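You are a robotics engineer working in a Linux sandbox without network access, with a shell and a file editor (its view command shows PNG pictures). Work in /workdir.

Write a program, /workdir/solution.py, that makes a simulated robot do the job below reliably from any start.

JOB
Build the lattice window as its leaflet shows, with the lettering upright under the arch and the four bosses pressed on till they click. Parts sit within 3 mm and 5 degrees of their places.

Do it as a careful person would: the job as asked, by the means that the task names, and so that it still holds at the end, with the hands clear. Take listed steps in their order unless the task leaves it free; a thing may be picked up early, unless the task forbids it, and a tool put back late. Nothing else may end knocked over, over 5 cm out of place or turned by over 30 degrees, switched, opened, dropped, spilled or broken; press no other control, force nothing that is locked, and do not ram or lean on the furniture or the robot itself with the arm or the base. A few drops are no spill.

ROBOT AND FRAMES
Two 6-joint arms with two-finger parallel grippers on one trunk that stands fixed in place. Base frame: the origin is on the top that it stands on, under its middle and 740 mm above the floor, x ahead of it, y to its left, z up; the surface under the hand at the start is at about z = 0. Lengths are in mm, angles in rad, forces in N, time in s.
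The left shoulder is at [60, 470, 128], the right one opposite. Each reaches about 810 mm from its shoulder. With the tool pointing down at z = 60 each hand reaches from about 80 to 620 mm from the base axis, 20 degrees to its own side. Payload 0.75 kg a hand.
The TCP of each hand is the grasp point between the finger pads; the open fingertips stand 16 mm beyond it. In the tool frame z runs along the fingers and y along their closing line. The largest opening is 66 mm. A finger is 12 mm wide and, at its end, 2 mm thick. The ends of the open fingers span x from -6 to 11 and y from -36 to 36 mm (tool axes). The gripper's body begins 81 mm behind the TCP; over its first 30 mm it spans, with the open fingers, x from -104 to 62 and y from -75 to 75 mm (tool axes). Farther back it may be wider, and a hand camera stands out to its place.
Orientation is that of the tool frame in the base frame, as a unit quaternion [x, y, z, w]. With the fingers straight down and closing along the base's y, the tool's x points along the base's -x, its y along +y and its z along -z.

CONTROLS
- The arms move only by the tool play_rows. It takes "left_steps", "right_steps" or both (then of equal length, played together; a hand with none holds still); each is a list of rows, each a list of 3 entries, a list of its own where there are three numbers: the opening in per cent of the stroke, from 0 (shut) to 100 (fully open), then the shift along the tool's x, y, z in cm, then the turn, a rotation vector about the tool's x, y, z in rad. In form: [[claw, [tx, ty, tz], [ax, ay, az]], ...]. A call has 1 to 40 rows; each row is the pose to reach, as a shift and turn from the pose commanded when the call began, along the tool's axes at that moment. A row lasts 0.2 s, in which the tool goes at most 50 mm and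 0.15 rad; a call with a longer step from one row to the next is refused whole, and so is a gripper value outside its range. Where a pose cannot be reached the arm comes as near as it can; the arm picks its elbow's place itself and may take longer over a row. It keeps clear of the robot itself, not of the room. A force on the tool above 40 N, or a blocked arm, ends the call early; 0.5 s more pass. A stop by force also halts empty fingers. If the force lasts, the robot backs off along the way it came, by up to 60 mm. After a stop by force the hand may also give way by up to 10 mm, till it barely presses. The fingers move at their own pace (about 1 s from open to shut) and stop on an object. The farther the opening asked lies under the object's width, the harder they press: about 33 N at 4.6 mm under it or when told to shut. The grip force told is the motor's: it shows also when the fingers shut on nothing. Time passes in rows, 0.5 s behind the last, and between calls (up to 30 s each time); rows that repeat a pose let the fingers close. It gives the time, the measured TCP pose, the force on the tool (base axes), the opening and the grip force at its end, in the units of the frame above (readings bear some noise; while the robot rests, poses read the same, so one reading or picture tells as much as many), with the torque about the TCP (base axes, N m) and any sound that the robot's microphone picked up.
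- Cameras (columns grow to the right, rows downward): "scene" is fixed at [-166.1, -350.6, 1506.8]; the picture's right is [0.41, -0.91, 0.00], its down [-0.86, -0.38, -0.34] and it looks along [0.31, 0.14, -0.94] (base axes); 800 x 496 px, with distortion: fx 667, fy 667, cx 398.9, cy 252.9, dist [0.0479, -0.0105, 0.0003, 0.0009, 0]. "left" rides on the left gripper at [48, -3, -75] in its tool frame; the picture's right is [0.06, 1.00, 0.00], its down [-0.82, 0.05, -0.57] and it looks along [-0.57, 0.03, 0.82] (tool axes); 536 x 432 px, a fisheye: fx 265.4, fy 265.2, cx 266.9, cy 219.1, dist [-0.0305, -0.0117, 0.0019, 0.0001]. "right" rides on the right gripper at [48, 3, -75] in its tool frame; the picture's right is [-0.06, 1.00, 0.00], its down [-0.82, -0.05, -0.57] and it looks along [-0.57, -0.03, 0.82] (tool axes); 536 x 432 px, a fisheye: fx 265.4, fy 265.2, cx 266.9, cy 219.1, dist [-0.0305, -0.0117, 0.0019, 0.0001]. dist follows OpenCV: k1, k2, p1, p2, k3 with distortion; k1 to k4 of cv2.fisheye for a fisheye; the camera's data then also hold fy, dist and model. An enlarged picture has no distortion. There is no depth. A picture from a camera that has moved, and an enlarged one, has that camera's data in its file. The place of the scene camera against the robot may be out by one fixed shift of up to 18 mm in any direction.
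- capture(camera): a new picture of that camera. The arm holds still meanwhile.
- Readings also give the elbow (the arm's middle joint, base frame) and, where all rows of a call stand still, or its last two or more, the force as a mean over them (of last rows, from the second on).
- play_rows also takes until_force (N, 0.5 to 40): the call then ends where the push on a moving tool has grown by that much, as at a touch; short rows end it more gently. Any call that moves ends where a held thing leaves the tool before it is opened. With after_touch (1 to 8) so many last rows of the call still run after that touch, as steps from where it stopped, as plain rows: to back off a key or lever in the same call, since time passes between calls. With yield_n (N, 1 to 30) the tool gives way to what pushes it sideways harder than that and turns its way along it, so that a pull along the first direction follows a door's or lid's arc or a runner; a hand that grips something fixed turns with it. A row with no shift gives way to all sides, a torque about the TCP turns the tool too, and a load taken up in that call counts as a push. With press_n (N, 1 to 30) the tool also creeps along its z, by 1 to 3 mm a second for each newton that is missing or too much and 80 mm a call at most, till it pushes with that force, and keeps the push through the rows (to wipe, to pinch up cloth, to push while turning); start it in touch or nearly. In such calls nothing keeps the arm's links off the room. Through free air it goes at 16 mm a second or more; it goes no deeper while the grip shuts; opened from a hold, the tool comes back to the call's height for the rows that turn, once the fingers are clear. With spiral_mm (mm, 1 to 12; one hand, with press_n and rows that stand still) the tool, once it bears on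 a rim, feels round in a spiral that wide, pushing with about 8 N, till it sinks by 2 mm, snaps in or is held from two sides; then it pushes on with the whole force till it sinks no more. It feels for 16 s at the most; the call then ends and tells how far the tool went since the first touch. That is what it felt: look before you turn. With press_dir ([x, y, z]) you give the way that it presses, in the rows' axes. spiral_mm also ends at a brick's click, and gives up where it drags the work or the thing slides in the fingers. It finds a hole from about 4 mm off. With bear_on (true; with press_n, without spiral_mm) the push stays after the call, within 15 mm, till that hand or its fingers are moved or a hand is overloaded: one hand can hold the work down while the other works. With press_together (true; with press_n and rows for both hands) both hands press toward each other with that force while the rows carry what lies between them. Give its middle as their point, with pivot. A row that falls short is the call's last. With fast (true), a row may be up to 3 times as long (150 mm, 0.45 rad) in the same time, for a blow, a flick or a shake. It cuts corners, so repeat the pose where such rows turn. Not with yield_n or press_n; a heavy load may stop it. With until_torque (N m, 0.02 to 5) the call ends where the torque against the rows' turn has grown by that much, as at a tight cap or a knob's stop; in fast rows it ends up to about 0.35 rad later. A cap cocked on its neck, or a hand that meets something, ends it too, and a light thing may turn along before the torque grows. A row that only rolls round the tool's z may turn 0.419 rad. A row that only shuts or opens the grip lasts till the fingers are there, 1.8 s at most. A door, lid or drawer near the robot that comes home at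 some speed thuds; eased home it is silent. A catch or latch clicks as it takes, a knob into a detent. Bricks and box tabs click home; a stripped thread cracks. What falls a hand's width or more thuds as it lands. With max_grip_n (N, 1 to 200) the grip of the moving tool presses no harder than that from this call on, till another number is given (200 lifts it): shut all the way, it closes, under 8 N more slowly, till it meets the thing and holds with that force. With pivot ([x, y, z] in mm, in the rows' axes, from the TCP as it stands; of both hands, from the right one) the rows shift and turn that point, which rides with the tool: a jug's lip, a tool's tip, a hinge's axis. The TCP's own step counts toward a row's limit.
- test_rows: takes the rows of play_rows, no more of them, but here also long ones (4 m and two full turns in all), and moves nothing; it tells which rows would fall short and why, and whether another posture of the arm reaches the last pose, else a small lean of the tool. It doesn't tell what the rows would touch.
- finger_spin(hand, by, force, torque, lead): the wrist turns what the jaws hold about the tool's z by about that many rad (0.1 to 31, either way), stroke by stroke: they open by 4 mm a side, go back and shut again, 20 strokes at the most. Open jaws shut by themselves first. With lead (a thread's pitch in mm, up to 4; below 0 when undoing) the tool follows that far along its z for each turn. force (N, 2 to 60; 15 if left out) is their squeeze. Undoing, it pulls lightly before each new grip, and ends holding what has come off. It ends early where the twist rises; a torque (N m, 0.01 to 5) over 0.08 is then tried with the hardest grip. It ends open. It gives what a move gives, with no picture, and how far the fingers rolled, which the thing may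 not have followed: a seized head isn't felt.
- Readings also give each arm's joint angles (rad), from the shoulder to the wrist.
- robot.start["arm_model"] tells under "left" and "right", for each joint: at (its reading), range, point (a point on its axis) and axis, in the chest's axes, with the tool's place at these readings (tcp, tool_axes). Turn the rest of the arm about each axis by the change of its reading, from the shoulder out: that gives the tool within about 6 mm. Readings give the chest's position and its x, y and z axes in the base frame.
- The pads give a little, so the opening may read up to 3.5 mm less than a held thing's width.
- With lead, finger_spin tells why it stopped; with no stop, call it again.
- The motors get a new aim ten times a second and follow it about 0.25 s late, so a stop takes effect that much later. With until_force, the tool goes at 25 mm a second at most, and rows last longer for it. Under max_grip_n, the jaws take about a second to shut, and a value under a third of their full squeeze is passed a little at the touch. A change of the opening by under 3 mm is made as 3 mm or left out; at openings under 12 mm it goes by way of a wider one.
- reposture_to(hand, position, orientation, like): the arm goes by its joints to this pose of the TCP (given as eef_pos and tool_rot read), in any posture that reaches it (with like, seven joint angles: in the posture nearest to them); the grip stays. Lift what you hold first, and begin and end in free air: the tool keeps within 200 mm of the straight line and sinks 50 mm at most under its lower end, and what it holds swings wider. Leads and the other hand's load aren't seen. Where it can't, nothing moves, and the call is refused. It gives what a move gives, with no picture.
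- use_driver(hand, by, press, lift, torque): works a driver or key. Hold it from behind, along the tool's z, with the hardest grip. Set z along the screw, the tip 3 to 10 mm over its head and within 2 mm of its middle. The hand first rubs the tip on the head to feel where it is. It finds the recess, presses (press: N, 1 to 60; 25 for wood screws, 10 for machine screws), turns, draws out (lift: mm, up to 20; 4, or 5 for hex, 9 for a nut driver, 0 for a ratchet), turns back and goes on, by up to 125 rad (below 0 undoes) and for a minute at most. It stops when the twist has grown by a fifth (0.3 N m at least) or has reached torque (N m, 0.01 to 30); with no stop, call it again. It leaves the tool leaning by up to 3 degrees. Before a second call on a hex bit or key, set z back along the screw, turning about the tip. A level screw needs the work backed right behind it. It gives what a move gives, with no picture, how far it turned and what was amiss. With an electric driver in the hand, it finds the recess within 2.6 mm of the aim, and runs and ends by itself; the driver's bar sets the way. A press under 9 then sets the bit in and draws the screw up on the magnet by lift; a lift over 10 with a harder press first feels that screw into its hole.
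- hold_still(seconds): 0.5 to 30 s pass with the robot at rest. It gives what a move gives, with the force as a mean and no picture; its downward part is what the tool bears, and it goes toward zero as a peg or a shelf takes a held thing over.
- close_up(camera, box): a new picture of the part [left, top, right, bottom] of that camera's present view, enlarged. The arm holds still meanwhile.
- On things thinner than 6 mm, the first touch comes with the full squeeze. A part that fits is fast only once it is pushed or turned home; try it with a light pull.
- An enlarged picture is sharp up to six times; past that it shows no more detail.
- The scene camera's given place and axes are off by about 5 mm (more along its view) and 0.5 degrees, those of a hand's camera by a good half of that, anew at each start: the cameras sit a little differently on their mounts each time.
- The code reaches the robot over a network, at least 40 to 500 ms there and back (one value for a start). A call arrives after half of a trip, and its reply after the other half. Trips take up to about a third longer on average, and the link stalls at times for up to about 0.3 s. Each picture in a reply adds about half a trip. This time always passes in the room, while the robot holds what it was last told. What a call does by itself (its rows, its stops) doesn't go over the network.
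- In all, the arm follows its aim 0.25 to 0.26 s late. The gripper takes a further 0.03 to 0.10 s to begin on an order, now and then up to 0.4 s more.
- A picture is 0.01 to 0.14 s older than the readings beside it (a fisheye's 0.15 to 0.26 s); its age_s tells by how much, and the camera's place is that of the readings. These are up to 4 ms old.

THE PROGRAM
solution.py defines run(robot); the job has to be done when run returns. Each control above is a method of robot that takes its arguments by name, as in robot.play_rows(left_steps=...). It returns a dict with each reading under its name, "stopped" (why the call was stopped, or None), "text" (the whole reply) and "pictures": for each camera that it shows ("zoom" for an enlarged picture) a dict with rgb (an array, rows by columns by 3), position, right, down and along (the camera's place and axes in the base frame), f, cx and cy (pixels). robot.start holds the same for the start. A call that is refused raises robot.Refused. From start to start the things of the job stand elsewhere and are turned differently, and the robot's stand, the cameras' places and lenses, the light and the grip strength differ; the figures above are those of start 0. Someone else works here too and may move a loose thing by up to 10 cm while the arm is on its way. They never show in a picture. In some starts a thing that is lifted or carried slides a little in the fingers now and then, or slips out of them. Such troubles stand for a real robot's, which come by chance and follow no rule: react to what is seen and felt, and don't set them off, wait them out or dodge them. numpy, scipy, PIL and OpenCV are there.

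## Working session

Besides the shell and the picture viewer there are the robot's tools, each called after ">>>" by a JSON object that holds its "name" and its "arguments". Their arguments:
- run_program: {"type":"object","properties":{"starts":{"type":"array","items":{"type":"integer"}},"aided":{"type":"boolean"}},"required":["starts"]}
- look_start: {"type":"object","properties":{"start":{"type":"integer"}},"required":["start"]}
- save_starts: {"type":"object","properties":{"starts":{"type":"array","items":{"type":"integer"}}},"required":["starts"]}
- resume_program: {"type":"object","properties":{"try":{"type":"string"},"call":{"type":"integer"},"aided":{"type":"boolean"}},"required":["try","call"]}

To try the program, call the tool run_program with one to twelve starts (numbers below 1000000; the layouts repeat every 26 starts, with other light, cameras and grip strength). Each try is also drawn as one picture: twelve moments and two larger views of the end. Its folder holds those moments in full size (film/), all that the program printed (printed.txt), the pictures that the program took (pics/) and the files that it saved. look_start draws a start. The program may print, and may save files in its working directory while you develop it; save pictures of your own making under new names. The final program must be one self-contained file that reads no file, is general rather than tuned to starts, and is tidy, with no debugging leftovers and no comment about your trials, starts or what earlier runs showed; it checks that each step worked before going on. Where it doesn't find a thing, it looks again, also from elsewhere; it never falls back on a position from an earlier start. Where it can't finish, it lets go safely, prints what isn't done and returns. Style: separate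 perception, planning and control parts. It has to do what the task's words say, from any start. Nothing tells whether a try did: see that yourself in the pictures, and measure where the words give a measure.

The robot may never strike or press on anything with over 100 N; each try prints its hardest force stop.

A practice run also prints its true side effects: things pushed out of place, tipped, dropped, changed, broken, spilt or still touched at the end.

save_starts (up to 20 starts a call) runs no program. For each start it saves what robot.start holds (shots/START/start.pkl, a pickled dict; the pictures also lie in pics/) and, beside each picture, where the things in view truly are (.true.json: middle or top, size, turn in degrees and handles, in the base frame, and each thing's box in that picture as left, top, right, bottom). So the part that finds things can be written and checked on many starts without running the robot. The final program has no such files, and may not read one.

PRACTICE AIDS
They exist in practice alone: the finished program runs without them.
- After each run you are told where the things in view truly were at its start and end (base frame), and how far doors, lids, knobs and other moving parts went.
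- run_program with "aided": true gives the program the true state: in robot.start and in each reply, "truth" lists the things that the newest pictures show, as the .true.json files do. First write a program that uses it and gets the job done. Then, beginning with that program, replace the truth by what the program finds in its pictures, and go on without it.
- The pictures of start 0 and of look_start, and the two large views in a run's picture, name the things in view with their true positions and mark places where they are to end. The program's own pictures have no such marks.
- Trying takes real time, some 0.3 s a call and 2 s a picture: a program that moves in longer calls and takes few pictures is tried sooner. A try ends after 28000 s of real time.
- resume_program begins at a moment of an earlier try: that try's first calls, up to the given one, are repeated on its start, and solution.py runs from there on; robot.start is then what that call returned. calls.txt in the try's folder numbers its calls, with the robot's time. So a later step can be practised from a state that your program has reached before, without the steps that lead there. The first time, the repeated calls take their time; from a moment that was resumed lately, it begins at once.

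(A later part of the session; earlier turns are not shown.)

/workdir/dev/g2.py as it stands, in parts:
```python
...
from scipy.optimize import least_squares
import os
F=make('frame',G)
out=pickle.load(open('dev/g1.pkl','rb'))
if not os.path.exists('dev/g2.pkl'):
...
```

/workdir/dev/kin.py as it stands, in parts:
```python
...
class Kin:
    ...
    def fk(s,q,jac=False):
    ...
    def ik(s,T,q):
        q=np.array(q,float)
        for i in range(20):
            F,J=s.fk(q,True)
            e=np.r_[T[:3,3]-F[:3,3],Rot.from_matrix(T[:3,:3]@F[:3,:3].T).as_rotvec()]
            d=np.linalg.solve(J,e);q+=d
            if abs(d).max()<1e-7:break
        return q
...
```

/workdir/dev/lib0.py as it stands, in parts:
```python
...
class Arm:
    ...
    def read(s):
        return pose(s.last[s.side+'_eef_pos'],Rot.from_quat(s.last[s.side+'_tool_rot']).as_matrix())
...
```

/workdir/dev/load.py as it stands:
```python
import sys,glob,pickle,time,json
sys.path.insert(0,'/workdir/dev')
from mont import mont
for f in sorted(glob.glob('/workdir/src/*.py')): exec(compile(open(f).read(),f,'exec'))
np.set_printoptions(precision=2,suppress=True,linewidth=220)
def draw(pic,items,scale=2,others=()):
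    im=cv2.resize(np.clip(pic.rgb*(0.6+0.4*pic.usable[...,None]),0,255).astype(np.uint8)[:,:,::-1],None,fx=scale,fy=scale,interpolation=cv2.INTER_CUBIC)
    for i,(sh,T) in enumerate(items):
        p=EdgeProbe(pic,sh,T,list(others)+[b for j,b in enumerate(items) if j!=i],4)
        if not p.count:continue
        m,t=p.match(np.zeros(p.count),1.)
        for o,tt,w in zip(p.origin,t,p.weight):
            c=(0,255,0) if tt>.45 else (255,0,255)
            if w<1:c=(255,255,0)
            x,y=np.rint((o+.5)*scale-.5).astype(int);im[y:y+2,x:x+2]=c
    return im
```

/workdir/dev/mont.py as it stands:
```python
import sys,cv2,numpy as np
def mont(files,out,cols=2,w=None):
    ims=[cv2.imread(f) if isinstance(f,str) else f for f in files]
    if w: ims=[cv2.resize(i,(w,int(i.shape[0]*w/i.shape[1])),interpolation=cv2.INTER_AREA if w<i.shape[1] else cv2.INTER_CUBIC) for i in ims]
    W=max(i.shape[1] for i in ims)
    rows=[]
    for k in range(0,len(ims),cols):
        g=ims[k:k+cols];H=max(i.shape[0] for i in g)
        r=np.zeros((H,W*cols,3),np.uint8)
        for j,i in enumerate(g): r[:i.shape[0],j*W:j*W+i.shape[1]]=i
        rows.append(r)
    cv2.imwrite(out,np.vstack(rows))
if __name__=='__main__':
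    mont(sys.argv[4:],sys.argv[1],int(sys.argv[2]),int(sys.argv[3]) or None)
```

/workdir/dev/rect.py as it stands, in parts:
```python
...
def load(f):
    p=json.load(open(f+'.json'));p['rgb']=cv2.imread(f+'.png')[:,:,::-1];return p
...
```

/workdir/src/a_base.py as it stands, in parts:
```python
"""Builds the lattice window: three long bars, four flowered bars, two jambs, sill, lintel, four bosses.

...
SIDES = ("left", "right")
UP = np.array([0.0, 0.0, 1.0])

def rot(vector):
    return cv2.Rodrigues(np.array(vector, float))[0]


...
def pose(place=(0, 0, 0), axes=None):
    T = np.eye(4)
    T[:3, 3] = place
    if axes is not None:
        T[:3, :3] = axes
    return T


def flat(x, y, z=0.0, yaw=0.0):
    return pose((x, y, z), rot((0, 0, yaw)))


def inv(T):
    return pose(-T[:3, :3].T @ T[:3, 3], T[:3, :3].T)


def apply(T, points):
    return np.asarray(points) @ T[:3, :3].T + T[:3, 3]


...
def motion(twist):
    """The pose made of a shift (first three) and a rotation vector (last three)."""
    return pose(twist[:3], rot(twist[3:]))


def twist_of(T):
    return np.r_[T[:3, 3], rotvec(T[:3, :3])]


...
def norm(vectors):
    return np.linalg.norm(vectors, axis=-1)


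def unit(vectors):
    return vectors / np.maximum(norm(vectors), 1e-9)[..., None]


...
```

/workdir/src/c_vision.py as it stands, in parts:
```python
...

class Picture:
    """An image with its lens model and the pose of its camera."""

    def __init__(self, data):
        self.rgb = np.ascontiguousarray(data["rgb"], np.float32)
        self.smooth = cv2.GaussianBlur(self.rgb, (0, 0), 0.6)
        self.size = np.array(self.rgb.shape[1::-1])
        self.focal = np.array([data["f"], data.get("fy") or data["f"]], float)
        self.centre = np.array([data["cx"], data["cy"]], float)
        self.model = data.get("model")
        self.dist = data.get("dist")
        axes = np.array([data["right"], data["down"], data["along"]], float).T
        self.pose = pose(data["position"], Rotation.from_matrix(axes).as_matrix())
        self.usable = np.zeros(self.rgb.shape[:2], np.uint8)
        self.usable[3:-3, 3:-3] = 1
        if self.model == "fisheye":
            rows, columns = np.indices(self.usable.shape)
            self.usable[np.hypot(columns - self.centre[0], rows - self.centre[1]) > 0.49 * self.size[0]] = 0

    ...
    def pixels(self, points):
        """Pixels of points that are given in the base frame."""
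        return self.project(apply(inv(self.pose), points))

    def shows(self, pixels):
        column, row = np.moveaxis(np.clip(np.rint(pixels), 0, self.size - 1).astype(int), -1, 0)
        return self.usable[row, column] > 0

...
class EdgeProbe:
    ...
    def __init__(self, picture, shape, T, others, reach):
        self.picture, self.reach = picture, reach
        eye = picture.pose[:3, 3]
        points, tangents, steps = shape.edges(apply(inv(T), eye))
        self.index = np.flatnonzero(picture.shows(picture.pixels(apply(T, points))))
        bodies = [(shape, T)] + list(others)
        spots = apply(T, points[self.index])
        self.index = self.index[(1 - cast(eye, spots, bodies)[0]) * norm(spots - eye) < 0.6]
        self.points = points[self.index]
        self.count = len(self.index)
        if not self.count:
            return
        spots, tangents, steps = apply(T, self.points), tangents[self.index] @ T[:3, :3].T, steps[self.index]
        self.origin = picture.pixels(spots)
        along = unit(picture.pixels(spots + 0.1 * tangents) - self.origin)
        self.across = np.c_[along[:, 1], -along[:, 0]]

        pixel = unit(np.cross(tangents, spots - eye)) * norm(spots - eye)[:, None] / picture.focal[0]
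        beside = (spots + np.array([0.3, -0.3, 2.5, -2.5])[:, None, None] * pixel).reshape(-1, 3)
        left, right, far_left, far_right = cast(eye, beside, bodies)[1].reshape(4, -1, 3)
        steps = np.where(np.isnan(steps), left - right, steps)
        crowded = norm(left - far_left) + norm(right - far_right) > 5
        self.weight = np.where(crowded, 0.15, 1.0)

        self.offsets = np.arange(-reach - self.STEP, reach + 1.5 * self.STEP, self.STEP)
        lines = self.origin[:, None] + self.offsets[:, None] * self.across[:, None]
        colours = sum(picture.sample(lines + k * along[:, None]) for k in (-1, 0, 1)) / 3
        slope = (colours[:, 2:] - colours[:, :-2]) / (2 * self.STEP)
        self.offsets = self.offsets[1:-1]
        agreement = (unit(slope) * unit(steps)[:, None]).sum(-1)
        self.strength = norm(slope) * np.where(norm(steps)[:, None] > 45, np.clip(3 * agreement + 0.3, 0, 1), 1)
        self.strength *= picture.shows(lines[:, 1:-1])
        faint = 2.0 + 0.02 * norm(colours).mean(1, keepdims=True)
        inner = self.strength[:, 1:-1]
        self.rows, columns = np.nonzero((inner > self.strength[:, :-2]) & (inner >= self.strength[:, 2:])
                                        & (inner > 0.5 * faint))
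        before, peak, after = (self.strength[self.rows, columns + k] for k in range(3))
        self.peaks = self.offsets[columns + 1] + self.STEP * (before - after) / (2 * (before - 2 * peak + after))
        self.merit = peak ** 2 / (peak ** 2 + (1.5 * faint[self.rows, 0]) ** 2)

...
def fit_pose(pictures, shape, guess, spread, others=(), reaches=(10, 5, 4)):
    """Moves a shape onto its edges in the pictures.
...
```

View /workdir/dev/a.jpg

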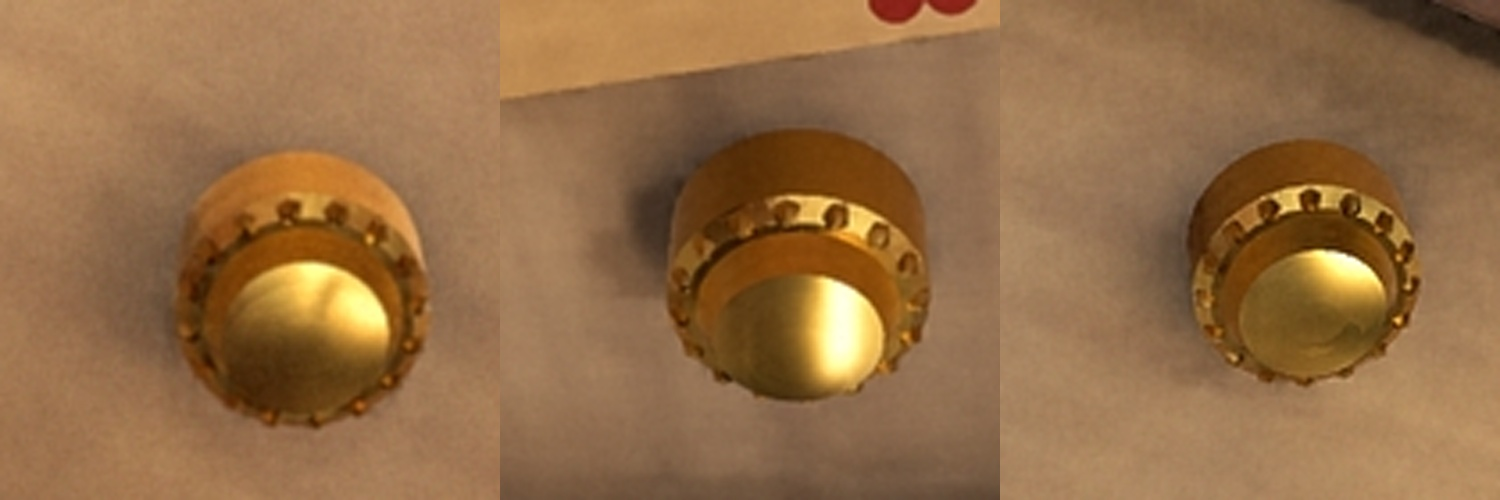

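```bash
cd /workdir && cat > src/b_kit.py <<'E'
# ======================================================================================
# The kit: shapes of the parts (origin in the middle of the underside, x along the part)
# ======================================================================================

PINE, RED, WALNUT = (200, 148, 80), (160, 50, 50), (110, 72, 62)
BLUE, GOLD, BRASS = (65, 72, 125), (240, 190, 110), (145, 90, 20)
PAPER, TABLE, DARK = (235, 230, 200), (170, 128, 90), (45, 22, 18)

HEIGHT, LAP, NOTCH = 16.0, 7.8, 13.6
ROWS, COLUMNS = (-38.0, 0.0, 38.0), (-57.0, -19.0, 19.0, 57.0)
PIN_X, PIN_Y = 103.0, 84.0
PANE_TOP, FRAME_TOP, PIN_TOP = 6.0, 22.0, 47.0
PINS = list(itertools.product((-PIN_X, PIN_X), (-PIN_Y, PIN_Y)))
LABEL = (42.0, 9.0)
UNKNOWN = (np.nan,) * 3


class Shape:
    """A solid made of boxes, with sample points on every edge that a picture can show."""

    SPACING = 2.0

    def __init__(self, boxes, colour):
        self.boxes = np.array(boxes, float).reshape(-1, 3, 2)
        self.colours = np.tile(np.array(colour, float), (len(self.boxes), 1))
        self.points, self.tangents, self.steps = np.zeros((3, 0, 3))
        self.posts = []
        self.low, self.high = self.boxes[:, :, 0].min(0), self.boxes[:, :, 1].max(0)

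    def add_samples(self, points, tangents, step):
        """step is the colour on the edge's left, seen from above, less that on its right."""
        self.points = np.vstack([self.points, points])
        self.tangents = np.vstack([self.tangents, np.broadcast_to(unit(tangents), points.shape)])
        self.steps = np.vstack([self.steps, np.broadcast_to(step, points.shape)])

    def keep_samples(self, chosen):
        self.points, self.tangents, self.steps = self.points[chosen], self.tangents[chosen], self.steps[chosen]

    def add_line(self, a, b, step=UNKNOWN):
        a, b = np.array(a, float), np.array(b, float)
        length = norm(b - a) - 2
        count = max(1, round(length / self.SPACING))
        along = 1 + (np.arange(count) + 0.5) * length / count
        self.add_samples(a + along[:, None] * unit(b - a), b - a, step)

    def add_ring(self, centre, radii, count, step=UNKNOWN, arc=(0, 2 * np.pi)):
        turn = arc[0] + (np.arange(count) + 0.5) * (arc[1] - arc[0]) / count
        scale = np.r_[np.broadcast_to(radii, 2), 0]
        self.add_samples(centre + scale * np.c_[np.cos(turn), np.sin(turn), turn],
                         scale * np.c_[-np.sin(turn), np.cos(turn), turn], step)

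    def add_patch(self, corners, z, step):
        for a, b in zip(corners, corners[1:] + corners[:1]):
            self.add_line((*a, z), (*b, z), step)

    def add_box(self, box, colour):
        """A box that hides what is behind it, but has no edges of its own."""
        self.boxes = np.vstack([self.boxes, np.reshape(box, (1, 3, 2))])
        self.colours = np.vstack([self.colours, colour])
        self.low, self.high = self.boxes[:, :, 0].min(0), self.boxes[:, :, 1].max(0)

    def with_box_edges(self):
        """Samples the outer edges of the union of the boxes."""
        cuts = [np.unique(self.boxes[:, k].round(4)) for k in range(3)]
        cells = np.stack(np.meshgrid(*[(c[1:] + c[:-1]) / 2 for c in cuts], indexing="ij"), -1)[..., None, :]
        full = np.pad(((cells > self.boxes[:, :, 0]) & (cells < self.boxes[:, :, 1])).all(-1).any(-1), 1)
        for axis in range(3):
            order = [axis, (axis + 1) % 3, (axis + 2) % 3]
            grid = full.transpose(order).astype(int)
            edge = grid[:, :-1, :-1] + grid[:, 1:, :-1] + grid[:, :-1, 1:] + grid[:, 1:, 1:] == 1
            for j, k in np.argwhere(edge.any(0)):
                for ends in np.flatnonzero(np.diff(edge[:, j, k])).reshape(-1, 2):
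                    line = np.zeros((2, 3))
                    line[:, order] = [(cuts[axis][i], cuts[order[1]][j], cuts[order[2]][k]) for i in ends]
                    self.add_line(*line)
        return self

    def edges(self, eye):
        """Points, tangents, colour steps and weights, with the outlines of round posts as seen from eye."""
        points, tangents, steps = [self.points], [self.tangents], [self.steps]
        for x, y, radius, foot, top in self.posts:
            bearing = np.arctan2(eye[1] - y, eye[0] - x)
            spread = np.arccos(min(1.0, radius / max(np.hypot(eye[0] - x, eye[1] - y), 1e-6)))
            z = np.arange(foot + 1, top, 1.5)
            for turn in (bearing - spread, bearing + spread):
                points.append((x + radius * np.cos(turn), y + radius * np.sin(turn), 0) + z[:, None] * UP)
                tangents.append(np.tile(UP, (len(z), 1)))
                steps.append(np.tile(UNKNOWN, (len(z), 1)))
        points = np.vstack(points)
        return points, np.vstack(tangents), np.vstack(steps), np.ones(len(points))

    def bodies(self, T):
        return [(self, T)]


class Assembly:
    """The frame with the parts that are in it. These have some play, so their edges count for less."""

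    def __init__(self, frame):
        self.members = [(frame, np.eye(4))]

    def edges(self, eye):
        pieces = []
        for k, (shape, T) in enumerate(self.members):
            points, tangents, steps, weights = shape.edges(apply(inv(T), eye))
            piece = apply(T, points), tangents @ T[:3, :3].T, steps, weights * (0.3 if k else 1)
            pieces.append([column[::2 if k else 1] for column in piece])
        return [np.concatenate(column) for column in zip(*pieces)]

    def bodies(self, T):
        return [(shape, T @ place) for shape, place in self.members]


def spans(half, centres, gap=NOTCH):
    """What is left of [-half, half] when gaps are cut at the centres."""
    ends = [-half] + [c + s * gap / 2 for c in centres for s in (-1, 1)] + [half]
    return list(zip(ends[::2], ends[1::2]))


def rectangle(x, y):
    return [(x, y), (-x, y), (-x, -y), (x, -y)]


def frame_shape():
    boxes = []
    for s in (-1, 1):
        side, end = sorted((s * 89, s * 117)), sorted((s * 70, s * 98))
        boxes += [(*sorted((s * 101.9, s * 117)), -98, 98, 0, FRAME_TOP), (*side, -98, 98, 0, PANE_TOP),
                  (-117, 117, *sorted((s * 82.9, s * 98)), 0, FRAME_TOP), (-117, 117, *end, 0, PANE_TOP)]
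        boxes += [(*side, *span, 0, FRAME_TOP) for span in spans(98, ROWS)]
        boxes += [(*span, *end, 0, FRAME_TOP) for span in spans(117, COLUMNS)]
    shape = Shape(boxes, WALNUT).with_box_edges()
    shape.keep_samples(shape.points[:, 2] > 15)
    shape.add_box((-89, 89, -70, 70, 0, PANE_TOP), BLUE)
    shape.add_patch(rectangle(89, 70), PANE_TOP, (-30, 5, 60))
    for x, y in PINS:
        shape.posts.append((x, y, 2.9, FRAME_TOP, PIN_TOP - 4))
        shape.add_box((x - 2, x + 2, y - 2, y + 2, 0, PIN_TOP), BRASS)
    return shape


def long_shape():
    teeth = [(*span, -5.85, 5.85, 0, HEIGHT) for span in spans(101, COLUMNS)]
    return Shape([(-101, 101, -5.85, 5.85, 0, LAP)] + teeth, PINE).with_box_edges()


def flowered_shape():
    teeth = [(*span, -5.85, 5.85, 0, HEIGHT) for span in spans(82, ROWS)]
    shape = Shape([(-82, 82, -5.85, 5.85, HEIGHT - LAP, HEIGHT)] + teeth, PINE).with_box_edges()
    for x in ROWS:
        shape.add_ring((x, 0, HEIGHT), G['heart'], 6, np.subtract(GOLD, RED))
        for turn in np.pi / 4 + np.arange(4) * np.pi / 2:
            shape.add_ring((x + G['petal_at'] * np.cos(turn), G['petal_at'] * np.sin(turn), HEIGHT), G['petal'], 3,
                           np.subtract(RED, PINE), (turn - 1.5, turn + 1.5))
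    return shape


def paint_band(shape, start, end, diamonds):
    """The gold lines and diamonds on top of a red part."""
    step = np.subtract(GOLD, RED)
    for y in (-8.55, 8.55):
        shape.add_line((start, y - 0.7, HEIGHT), (end, y - 0.7, HEIGHT), step)
        shape.add_line((end, y + 0.7, HEIGHT), (start, y + 0.7, HEIGHT), step)
    pitch = (end - start) / diamonds
    for x in start + (np.arange(diamonds) + 0.5) * pitch:
        shape.add_patch([(x + 0.456 * pitch, 0), (x, 6.8), (x - 0.456 * pitch, 0), (x, -6.8)], HEIGHT, step)
        shape.add_ring((x, 0, HEIGHT), 2.06, 8, step)


def bore_holes(shape, x, z):
    for centre in ((-x, 0, z), (x, 0, z)):
        shape.add_ring(centre, 3.8, 16, np.subtract(DARK, RED))


def jamb_shape():
    shape = Shape([(-97, 97, -12.85, 12.85, 0, LAP), (-70, 70, -12.85, 12.85, 0, HEIGHT)], RED).with_box_edges()
    paint_band(shape, -66, 66, 7)
    bore_holes(shape, PIN_Y, LAP)
    return shape


def rail_shape(half):
    feet = [(*span, -12.85, 12.85, 0, HEIGHT) for span in spans(half, (-PIN_X, PIN_X), 27.7)]
    shape = Shape([(-half, half, -12.85, 12.85, HEIGHT - LAP, HEIGHT)] + feet, RED).with_box_edges()
    bore_holes(shape, PIN_X, HEIGHT)
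    return shape


def sill_shape():
    shape = rail_shape(132)
    shape.add_patch(rectangle(*LABEL), HEIGHT, np.subtract(PAPER, RED))
    paint_band(shape, -86, -46, 2)
    paint_band(shape, 46, 86, 2)
    return shape


def lintel_shape():
    shape = rail_shape(148)
    shape.keep_samples((shape.points[:, 1] < 12) | (abs(shape.points[:, 0]) > 56))
    for band in ((-143.3, -123.3, 1), (-86.2, 86.2, 9), (123.3, 143.3, 1)):
        paint_band(shape, *band)
    shape.add_ring((0, 13, 15), (54.6, 24.5), 40, np.subtract(RED, TABLE), (0, np.pi))
    for half, top in ((48, 24), (35, 31), (14, 36.4)):
        shape.add_box((-half, half, 12, top, 0, 15), RED)
    return shape


def boss_shape():
    radius, shoulder = G['br'], G['bh']
    corners = (radius - 0.1) * np.array([(np.cos(a), np.sin(a)) for a in np.radians((15, 30, 45, 60, 75))])
    shape = Shape([(-x, x, -y, y, 0, shoulder) for x, y in corners] + [(-4, 4, -4, 4, 0, HEIGHT)], BRASS)
    shape.add_ring((0, 0, 0.2), radius, 48, np.subtract(BRASS, TABLE))
    shape.add_ring((0, 0, shoulder), radius, 48, (0, 0, 0))
    shape.posts.append((0, 0, radius, 0, shoulder))
    return shape


G = dict(heart=1.2, petal_at=2.6, petal=1.7, br=11.0, bh=9.5)
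FRAME = frame_shape()
SHAPES = {"long bar": long_shape(), "flowered bar": flowered_shape(), "jamb": jamb_shape(),
          "sill": sill_shape(), "lintel": lintel_shape(), "boss": boss_shape()}

# The leaflet's steps in their order: the seats of each kind of part, in the frame's axes.
SEATS = {"long bar": [flat(0, y, PANE_TOP) for y in ROWS],
         "flowered bar": [flat(x, 0, PANE_TOP, np.pi / 2) for x in COLUMNS],
         "jamb": [flat(x, 0, FRAME_TOP, np.pi / 2) for x in (-PIN_X, PIN_X)],
         "sill": [flat(0, -PIN_Y, FRAME_TOP)],
         "lintel": [flat(0, PIN_Y, FRAME_TOP)],
         "boss": [flat(x, y, FRAME_TOP + HEIGHT) for x, y in PINS]}

# How far above its seat a part first meets the rim of its slot or the tip of its pin.
ENTRY = {"long bar": 16, "flowered bar": 16, "jamb": 25, "sill": 17, "lintel": 17, "boss": 9}


E
python3 - <<'E'
import re
p='/workdir/src/c_vision.py';s=open(p).read()
s=s.replace('''

class Picture:''','''
# Stretches colours away from that of the table, from which pine differs in hue more than in brightness.
STRETCH = KS * np.eye(3) - (KS - 1) * np.outer(unit(np.array(TABLE)), unit(np.array(TABLE)))


class Picture:''',1)
s=s.replace("cv2.GaussianBlur(self.rgb, (0, 0), 0.6)","cv2.GaussianBlur(cv2.transform(self.rgb, STRETCH), (0, 0), 0.6)")
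s=s.replace("points, tangents, steps = shape.edges(apply(inv(T), eye))","points, tangents, steps, weights = shape.edges(apply(inv(T), eye))")
s=s.replace("bodies = [(shape, T)] + list(others)","bodies = shape.bodies(T) + list(others)")
s=s.replace("steps = np.where(np.isnan(steps), left - right, steps)","steps = np.where(np.isnan(steps), left - right, steps) @ STRETCH")
s=s.replace("self.weight = np.where(crowded, 0.15, 1.0)","self.weight = np.where(crowded, 0.15, 1.0) * weights[self.index]")
s=s.replace("faint = 2.0 + 0.02","faint = FA + 0.02")
open(p,'w').write(s)
p='/workdir/dev/load.py';s=open(p).read()
s=s.replace("for f in sorted","import os\nKS=float(os.environ.get('KS',2.5));FA=float(os.environ.get('FA',3.5))\nfor f in sorted")
open(p,'w').write(s)
E
cat > dev/t4.py <<'E'
from load import *
from kin import Kin
cal=pickle.load(open('dev/cal.pkl','rb'))
N={'long lattice bar':'long bar','flowered lattice bar':'flowered bar','window jamb':'jamb','window sill':'sill','arched lintel':'lintel','corner boss':'boss'}
def tp(t):
    T=flat(*t['centre'][:2],0,np.radians(t['yaw']))
    return T@pose((0,-12,0)) if 'lintel' in t['name'] else T
items={k:[] for k in SHAPES};res={k:[] for k in SHAPES}
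for s in (0,4,7):
    L=pickle.load(open(f'runs/008_start{s}/log.pkl','rb'));st=pickle.load(open(f'shots/{s}/start.pkl','rb'))
    for i,e in enumerate(L):
        if e['kind']!='pic' or e['tag'] in('cal','geo','small','finger'):continue
        p=Picture(e['pic']);x,X=cal[s,e['side']];K=Kin(st,e['side'])
        q=K.ik(p.pose@inv(X),np.array(e['q'])[[0,1,3,4,5,6]])
        p.pose=K.fk(q+x[:6]*.001)@motion(x[6:12]*[1,1,1,.001,.001,.001])@X
        dark=(p.rgb.max(2)<95)&(np.ptp(cv2.blur(p.rgb,(3,3)),axis=2)<22);p.rgb=p.rgb.astype(np.uint8)
        p.usable[cv2.dilate(cv2.morphologyEx(dark.astype(np.uint8),cv2.MORPH_OPEN,np.ones((7,7))),np.ones((13,13)))>0]=0
        for t in L[0]['truth']:
            if t['name'] in N and norm(p.pose[:3,3]-t['centre'])<240:
                k=N[t['name']]
                f=fit_pose([p],SHAPES[k],tp(t),[5,5,2,.005,.005,.02],reaches=(20,10,5))
                g=fit_pose([p],SHAPES[k],tp(t)@pose((0,45,0)),[3,3,2,.005,.005,.02],reaches=(10,5))
                if f.count>(150 if k!='boss' else 40):
                    res[k].append(np.r_[f.score,g.score,f.pose[:3,3]-tp(t)[:3,3]])
                    if f.score>.42 and e['pic']['f']>300:items[k].append([p,f.pose])
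    del L
for k,r in res.items():
    r=np.array(r);print(k,len(r),'score',np.percentile(r[:,0],[10,50,90]),'false',np.percentile(r[:,1],[50,90]),'err',np.median(r[:,2:],0),np.median(abs(r[:,2:]),0))
if len(sys.argv)>1:
  for k,fn,names in (('boss',boss_shape,['br','bh']),('flowered bar',flowered_shape,['heart','petal_at','petal'])):
    for n in names:
        v0=G[n];out=[]
        for d in (-1,-.5,0,.5,1):
            G[n]=v0+d*(1 if n=='bh' else .5);sh=fn()
            out.append((np.mean([fit_pose([p],sh,T*1-np.outer([0,0,1,0],[0,0,0,T[2,3]]),[1,1,.5,.002,.002,.01],reaches=(5,4,4)).score for p,T in items[k]]).round(4),G[n]))
        print(n,np.array(out).T*[[100],[1]]);G[n]=max(out)[1]
  ims=[]
  for k,fn in (('boss',boss_shape),('flowered bar',flowered_shape)):
    for p,T in items[k][:8 if k=='boss' else 4]:
        T=fit_pose([p],fn(),T,[1,1,.5,.002,.002,.01]).pose
        im=np.pad(draw(p,[(fn(),T)],4),((200,200),(200,200),(0,0)));u,v=np.clip(p.pixels(apply(T,[0,0,10]))*4,0,2100).astype(int);ims.append(im[v:v+400,u:u+400])
  mont(ims,'dev/a.jpg',4)
E
KS=1 FA=2 python3 dev/t4.py & KS=2.5 FA=3.5 python3 dev/t4.py 1 > /tmp/o.txt; wait; cat /tmp/o.txt
```

```text
long bar 20 score [0.47 0.6  0.74] false [0.02 0.14] err [-1.47 -1.36  0.25] [1.47 1.36 0.54]
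flowered bar 43 score [0.5  0.68 0.89] false [0.07 0.23] err [-0.16  0.19 -0.29] [0.42 0.45 0.96]
jamb 25 score [0.76 0.82 0.89] false [0.09 0.26] err [ 0.2  -0.88  0.44] [0.85 0.98 0.53]
sill 10 score [0.59 0.72 0.85] false [0.13 0.26] err [0.   1.15 1.14] [2.55 1.56 1.14]
lintel 16 score [0.64 0.8  0.86] false [0.08 0.1 ] err [-0.57  1.68  0.55] [2.45 1.68 0.55]
long bar 20 score [0.47 0.61 0.75] false [0.01 0.05] err [-1.28 -1.37  0.19] [1.37 1.37 0.37]
flowered bar 43 score [0.5  0.69 0.88] false [0.05 0.19] err [-0.19  0.2  -0.27] [0.5  0.48 0.96]
jamb 25 score [0.79 0.85 0.91] false [0.06 0.23] err [ 0.22 -0.81  0.18] [0.89 0.95 0.65]
sill 10 score [0.66 0.82 0.9 ] false [0.12 0.23] err [0.05 1.11 1.02] [2.57 1.57 1.02]
lintel 16 score [0.73 0.86 0.9 ] false [0.07 0.1 ] err [-0.63  1.68  0.42] [2.5  1.68 0.42]Traceback (most recent call last):
  File "/workdir/dev/t4.py", line 28, in <module>
    r=np.array(r);print(k,len(r),'score',np.percentile(r[:,0],[10,50,90]),'false',np.percentile(r[:,1],[50,90]),'err',np.median(r[:,2:],0),np.median(abs(r[:,2:]),0))
                                                       ~^^^^^
IndexError: too many indices for array: array is 1-dimensional, but 2 were indexed
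Traceback (most recent call last):
  File "/workdir/dev/t4.py", line 28, in <module>
    r=np.array(r);print(k,len(r),'score',np.percentile(r[:,0],[10,50,90]),'false',np.percentile(r[:,1],[50,90]),'err',np.median(r[:,2:],0),np.median(abs(r[:,2:]),0))
                                                       ~^^^^^
IndexError: too many indices for array: array is 1-dimensional, but 2 were indexed
```

View /workdir/dev/a.jpg

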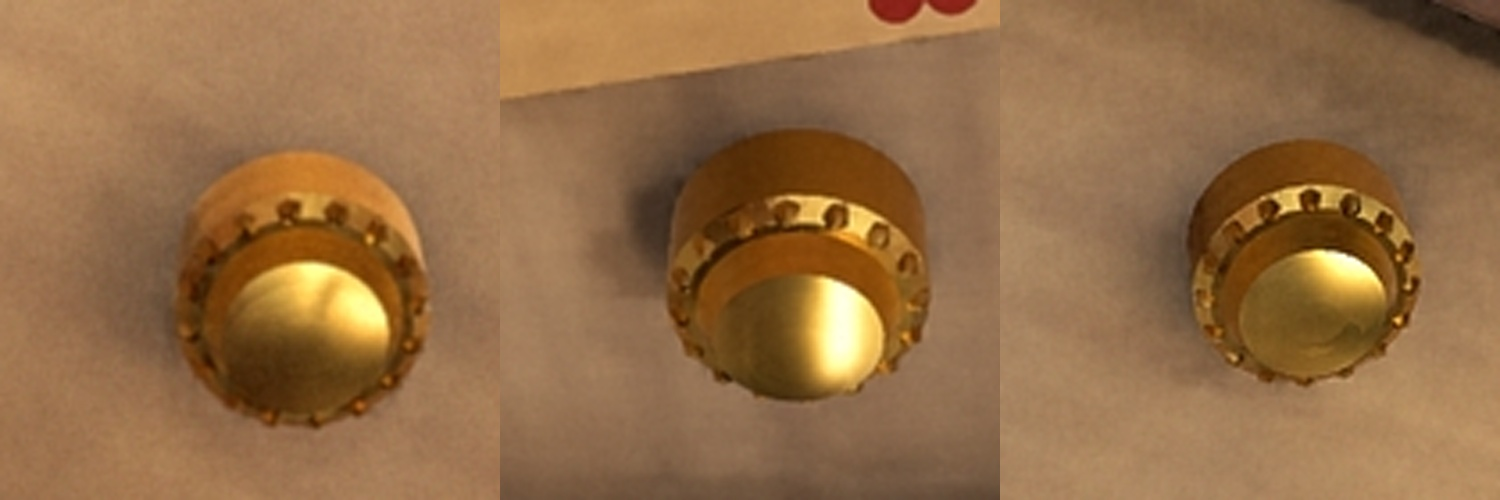

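```bash
cd /workdir && python3 - <<'E'
p='/workdir/src/c_vision.py';s=open(p).read()
s=s.replace('''        steps = np.where(np.isnan(steps), left - right, steps) @ STRETCH
        crowded = norm(left - far_left) + norm(right - far_right) > 5
''','''        crowded = np.isnan(steps[:, 0]) & (norm(left - far_left) + norm(right - far_right) > 5)
        steps = np.where(np.isnan(steps), left - right, steps) @ STRETCH
''')
open(p,'w').write(s)
p='/workdir/src/b_kit.py';s=open(p).read()
s=s.replace("steps.append(np.tile(UNKNOWN, (len(z), 1)))","steps.append(np.zeros((len(z), 3)))")
open(p,'w').write(s)
E
KS=2.5 FA=3.5 python3 dev/t4.py 1
```

```text
long bar 20 score [0.47 0.61 0.75] false [0.01 0.05] err [-1.28 -1.37  0.19] [1.37 1.37 0.37]
flowered bar 43 score [0.5  0.69 0.88] false [0.05 0.19] err [-0.19  0.2  -0.26] [0.5  0.48 0.96]
jamb 25 score [0.79 0.85 0.91] false [0.06 0.22] err [ 0.22 -0.81  0.16] [0.89 1.01 0.65]
sill 10 score [0.66 0.82 0.9 ] false [0.12 0.23] err [0.05 1.11 1.02] [2.57 1.57 1.02]
lintel 16 score [0.73 0.86 0.89] false [0.07 0.09] err [-0.75  1.65  0.34] [2.54 1.65 0.42]
boss 26 score [0.74 0.81 0.85] false [0.07 0.18] err [ 0.31  0.04 -1.34] [0.58 0.47 1.34]
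br [[66.68 75.03 76.98 67.77 50.77]
 [10.5  10.75 11.   11.25 11.5 ]]
bh [[75.77 78.35 76.98 74.91 71.54]
 [ 8.5   9.    9.5  10.   10.5 ]]
heart [[52.33 53.78 54.95 54.4  53.04]
 [ 0.7   0.95  1.2   1.45  1.7 ]]
petal_at [[51.95 53.37 54.95 56.59 55.56]
 [ 2.1   2.35  2.6   2.85  3.1 ]]
petal [[51.6  54.02 56.59 54.74 52.03]
 [ 1.2   1.45  1.7   1.95  2.2 ]]
```

View /workdir/dev/a.jpg

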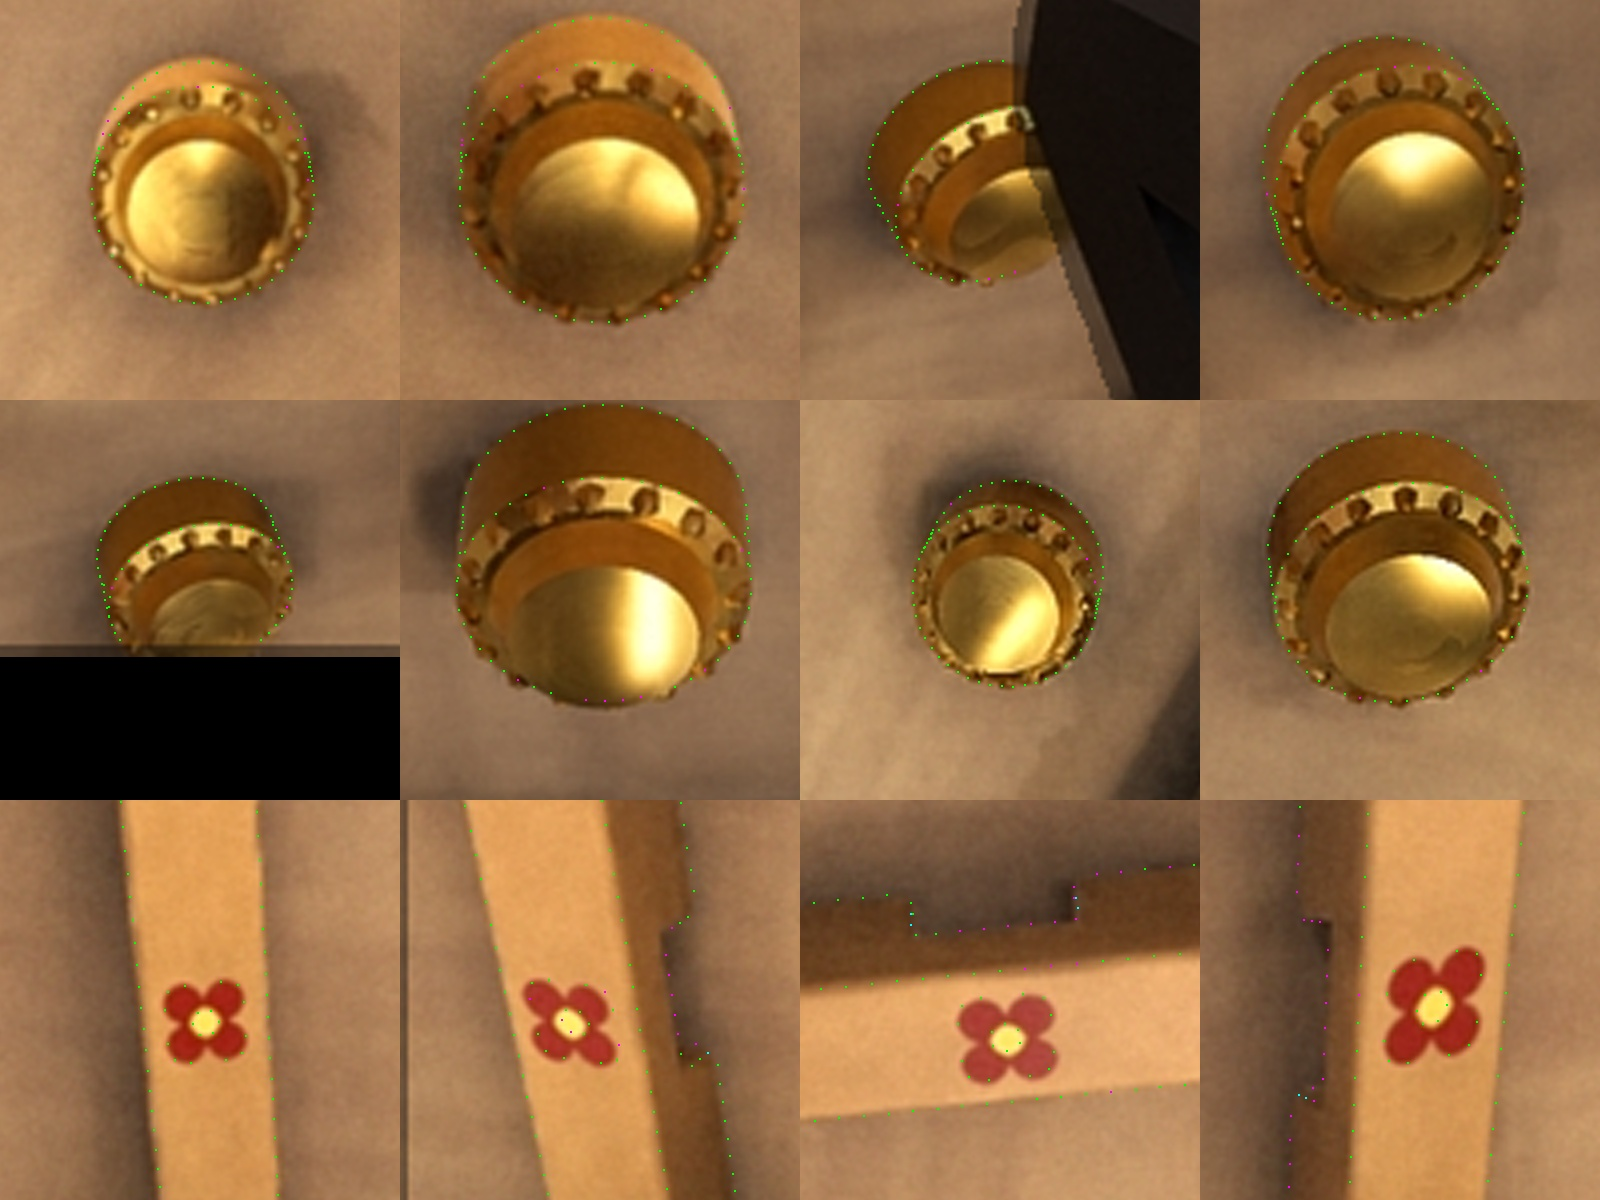

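```bash
cd /workdir && python3 - <<'E'
p='/workdir/src/b_kit.py';s=open(p).read()
for k,v in dict(heart=1.25,petal_at=2.85,petal=1.7,br=10.95,bh=9.0).items(): s=s.replace(f"G['{k}']",str(v))
s=s.replace("G = dict(heart=1.2, petal_at=2.6, petal=1.7, br=11.0, bh=9.5)\n","")
open(p,'w').write(s)
p='/workdir/src/c_vision.py';s=open(p).read()
s=s.replace("STRETCH = KS * np.eye(3) - (KS - 1) * np.outer(unit(np.array(TABLE)), unit(np.array(TABLE)))",
"BRIGHTNESS = np.outer(TABLE, TABLE) / np.dot(TABLE, TABLE)\nSTRETCH = 2.5 * np.eye(3) - 1.5 * BRIGHTNESS\n\n# The inner outline of a finger in the tool's axes, with y counted from its pad.\nFINGER_OUTLINE = np.array([(33, 40, -62), (27, 29, -47), (23.5, 14.8, -40), (7.8, 0.5, 16.5), (-1.7, 0, 16.5),\n                           (-20, 3, -57), (-20, 3, -90)])")
s=s.replace("FA + 0.02","3.5 + 0.02")
s=s.replace("left - right, steps) @ STRETCH","left - right, steps) @ (STRETCH - 0.7 * BRIGHTNESS)").replace("norm(steps)[:, None] > 45","norm(steps)[:, None] > 30")
s=s.replace('''    def shows(self''','''    def mask_fingers(self, tool, opening):
        outline = np.vstack([np.linspace(a, b, 12) for a, b in zip(FINGER_OUTLINE, FINGER_OUTLINE[1:])])
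        for side in (-1, 1):
            line = np.clip(self.pixels(apply(tool, (outline + (0, opening / 2, 0)) * (1, side, 1))), -2e4, 2e4)
            corners = np.vstack([line, line[[-1, 0]] + (side * 3000, 0)]).astype(np.int32)
            cv2.fillPoly(self.usable, [corners], 0)
            cv2.polylines(self.usable, [corners], True, 0, round(self.focal[0] / 30))

    def shows(self''')
open(p,'w').write(s)
E
cat > src/e_chain.py <<'E'
# ======================================================================================
# Planning
# ======================================================================================


class Chain:
    """An arm's kinematics, with the errors of its readings as they are learnt from its camera."""

    JOINTS = [0, 1, 3, 4, 5, 6]
    # How large the errors may be: shift and tilt of the base, zeros of the joints, shift and turn of the camera.
    PRIOR = np.r_[15, 15, 5, 0.01, 0.01, [0.04] * 5, 0.06, [3] * 3, [0.005] * 3]
    UNEXPLAINED = np.diag([0.3] * 3 + [0.0015] * 3) ** 2

    def __init__(self, start, side):
        model = start["arm_model"][side]
        chest = np.round(start["chest position"])
        self.limits = np.array(model["range"])[self.JOINTS]
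        self.axes = unit(np.array(model["axis"], float)[self.JOINTS])
        self.points = np.array(model["point"])[self.JOINTS] + chest
        self.hand = pose(chest + model["tcp"], Rotation.from_matrix(np.transpose(model["tool_axes"])).as_matrix())
        self.axes, self.points, self.hand = self.links(-np.array(model["at"])[self.JOINTS])
        self.shoulder = self.points[1]
        self.wrist = apply(inv(self.hand), self.points[4])
        self.mount = inv(read_pose(start, side)) @ Picture(start["pictures"][side]).pose
        self.errors, self.covariance = np.zeros(len(self.PRIOR)), np.diag(self.PRIOR ** 2)
        self.base = np.eye(4)
        self.sightings = []

    def links(self, joints):
        """The joints' axes, a point on each, and the hand's pose."""
        T, axes, points = np.eye(4), [], []
        for axis, point, angle in zip(self.axes, self.points, joints):
            axes.append(T[:3, :3] @ axis)
            points.append(apply(T, point))
            turn = rot(axis * angle)
            T = T @ pose(point - turn @ point, turn)
        return np.array(axes), np.array(points), T @ self.hand

    def forward(self, joints):
        return self.links(joints)[2]

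    def inverse(self, T):
        """The joint angles at which the hand reads T, or None where the arm is too short."""
        ahead = np.cross(self.axes[1], UP)
        upper, fore = (complex(v @ ahead, v[2]) for v in np.diff(self.points[[1, 2, 4]], axis=0))
        x, y, z = apply(T, self.wrist) - self.shoulder
        goal = complex(np.hypot(x, y), z)
        cosine = (abs(goal) ** 2 - abs(upper) ** 2 - abs(fore) ** 2) / (2 * abs(upper * fore))
        if abs(cosine) > 0.999:
            return None
        waist = np.angle(complex(x, y) / complex(*ahead[:2])) * self.axes[0, 2]
        elbow = np.arccos(cosine) + np.angle(fore / upper)
        shoulder = np.angle((upper + fore * np.exp(-1j * elbow)) / goal)
        carried = rot(self.axes[0] * waist) @ rot(self.axes[1] * (shoulder + elbow))
        basis = np.array([self.axes[3], self.axes[4], np.cross(self.axes[3], self.axes[4])])
        N = basis @ carried.T @ T[:3, :3] @ self.hand[:3, :3].T @ basis.T
        return np.array([waist, shoulder, elbow, np.arctan2(N[1, 0], -N[2, 0]), np.arccos(np.clip(N[0, 0], -1, 1)),
                         np.arctan2(N[0, 1], N[0, 2]) * np.sign(self.axes[3] @ self.axes[5])])

    def tool(self, joints):
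        """Where the tool truly is at these readings."""
        return self.base @ self.forward(joints + self.errors[5:11])

    def camera(self, joints):
        return self.tool(joints) @ motion(self.errors[11:]) @ self.mount

    def joints_for(self, tool, spare=0.0):
        """The readings at which the tool truly has this pose, or None if a joint has not that much to spare."""
        joints = self.inverse(inv(self.base) @ tool)
        if joints is None:
            return None
        joints = joints - self.errors[5:11]
        room = np.minimum(joints - self.limits[:, 0], self.limits[:, 1] - joints)
        return joints if (room > np.array([1, 1, 2.5, 1, 1, 1]) * (spare + 0.05)).all() else None

    def sensitivity(self, joints, T):
        """How each error moves a body that the camera sees at T, in that body's axes."""
        axes, points, hand = self.links(joints + self.errors[5:11])
        T = inv(self.base) @ T
        still = np.zeros((3, 3))
        turns = np.vstack([still, np.eye(3)[:2], axes, still, hand[:3, :3].T])
        pivots = np.vstack([still, still[:2], points, still, [hand[:3, 3]] * 3])
        shifts = np.cross(turns, T[:3, 3] - pivots)
        shifts[:3], shifts[11:14] = np.eye(3), hand[:3, :3].T
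        return np.hstack([shifts @ T[:3, :3], turns @ T[:3, :3]]).T

    def doubt(self, joints, T):
        """The covariance of where a body that stands at T will be seen."""
        J = self.sensitivity(joints, T)
        return J @ self.covariance @ J.T + self.UNEXPLAINED

    def learn(self, picture, fit, truth, unknown=(0,) * 6):
        """Takes in that a body seen as in fit stands at truth, give or take unknown."""
        scatter = np.linalg.inv(fit.information + 1e-6 * np.eye(6)) + self.UNEXPLAINED + np.diag(unknown) ** 2
        self.sightings.append((picture.joints, inv(picture.pose) @ fit.pose, truth, np.linalg.inv(scatter)))
        for leniency in (1e6, 100, 25):
            normal, pull = np.diag(self.PRIOR ** -2), -self.errors / self.PRIOR ** 2
            for joints, seen, place, weight in self.sightings:
                T = self.camera(joints) @ seen
                miss, J = twist_of(inv(T) @ place), self.sensitivity(joints, T)
                weighted = J.T @ weight / (1 + miss @ weight @ miss / leniency)
                normal, pull = normal + weighted @ J, pull + weighted @ miss
            self.covariance = np.linalg.inv(normal)
            self.errors = self.errors + self.covariance @ pull
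            self.base = motion(np.r_[self.errors[:5], 0])
        camera = self.camera(picture.joints)
        fit.pose, picture.pose = camera @ inv(picture.pose) @ fit.pose, camera


E
cat >> src/a_base.py <<'E'
def read_pose(reply, side):
    return pose(reply[side + "_eef_pos"], Rotation.from_quat(reply[side + "_tool_rot"]).as_matrix())


def hand_pose(tip, heading=0.0, lean=0.0):
    """The tool pointing down with its fingertips at tip; it faces heading and leans back from that."""
    axes = rot((0, 0, heading)) @ rot((0, np.pi - lean, 0))
    return pose(tip - axes @ TIP, axes)


def heading_of(tool):
    return np.arctan2(-tool[0, 1], tool[1, 1])


E
sed -i 's/^UP = np.array(\[0.0, 0.0, 1.0\])/&\nTIP = np.array([3.0, 0.0, 16.0])/' src/a_base.py
cat > dev/t5.py <<'E'
from load import *
ims=[]
for s,c in((0,(320,-100)),(4,(320,0)),(7,(320,0))):
    L=pickle.load(open(f'runs/008_start{s}/log.pkl','rb'));st=pickle.load(open(f'shots/{s}/start.pkl','rb'));T=flat(*c,0,-np.pi/2)
    for side in SIDES:
        C=Chain(st,side);q=C.inverse(read_pose(st,side));print(s,side,abs(q-np.array(st[side+'_joint angles'])[C.JOINTS]).max().round(4),abs(C.forward(q)-read_pose(st,side)).max().round(3))
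        t=time.time();out=[]
        for e in [e for e in L if e['tag']=='cal' and e['side']==side][:13]:
            p=Picture(e['pic']);p.joints=C.inverse(e['read']);p.pose=C.camera(p.joints);p.mask_fingers(C.tool(p.joints),e['width'])
            D=C.doubt(p.joints,T)
            f=fit_pose([p],FRAME,T,np.linalg.cholesky(D)*(1.5 if C.sightings else .7),reaches=(40,20,10,5,4) if np.trace(D)>20 else (10,5,4))
            out.append((f.score,np.trace(D)**.5,norm(f.pose[:3,3]-T[:3,3])))
            if f.score>.55:C.learn(p,f,T)
        print(np.array(out).T,time.time()-t);print('   mount',C.errors[11:14],C.errors[14:]*1000,np.diag(C.covariance)[11:14]**.5)
        p=Picture(e['pic']);p.pose=C.camera(q);p.mask_fingers(C.tool(q),66)
        im=np.clip(p.rgb*1.5+60*(1-p.usable[...,None])*[0,1,0],0,255).astype(np.uint8)[:,:,::-1].copy()
        for sd in(-1,1):
            for u in p.pixels(apply(C.tool(q),(FINGER_OUTLINE+(0,33,0))*(1,sd,1))):cv2.circle(im,tuple(np.rint(u).astype(int).tolist()),1,(255,255,0),-1)
        ims.append(im[150:])
    del L
mont(ims,'dev/a.jpg',2,900)
E
python3 dev/t5.py
```

```text
0 left 0.0022 0.012Traceback (most recent call last):
  File "/workdir/dev/t5.py", line 9, in <module>
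    p=Picture(e['pic']);p.joints=C.inverse(e['read']);p.pose=C.camera(p.joints);p.mask_fingers(C.tool(p.joints),e['width'])
                                                             ~~~~~~~~^^^^^^^^^^
  File "/workdir/src/e_chain.py", line 65, in camera
    return self.tool(joints) @ motion(self.errors[11:]) @ self.mount
           ~~~~~~~~~^^^^^^^^
  File "/workdir/src/e_chain.py", line 62, in tool
    return self.base @ self.forward(joints + self.errors[5:11])
                                    ~~~~~~~^~~~~~~~~~~~~~~~~~~
TypeError: unsupported operand type(s) for +: 'NoneType' and 'float'
```

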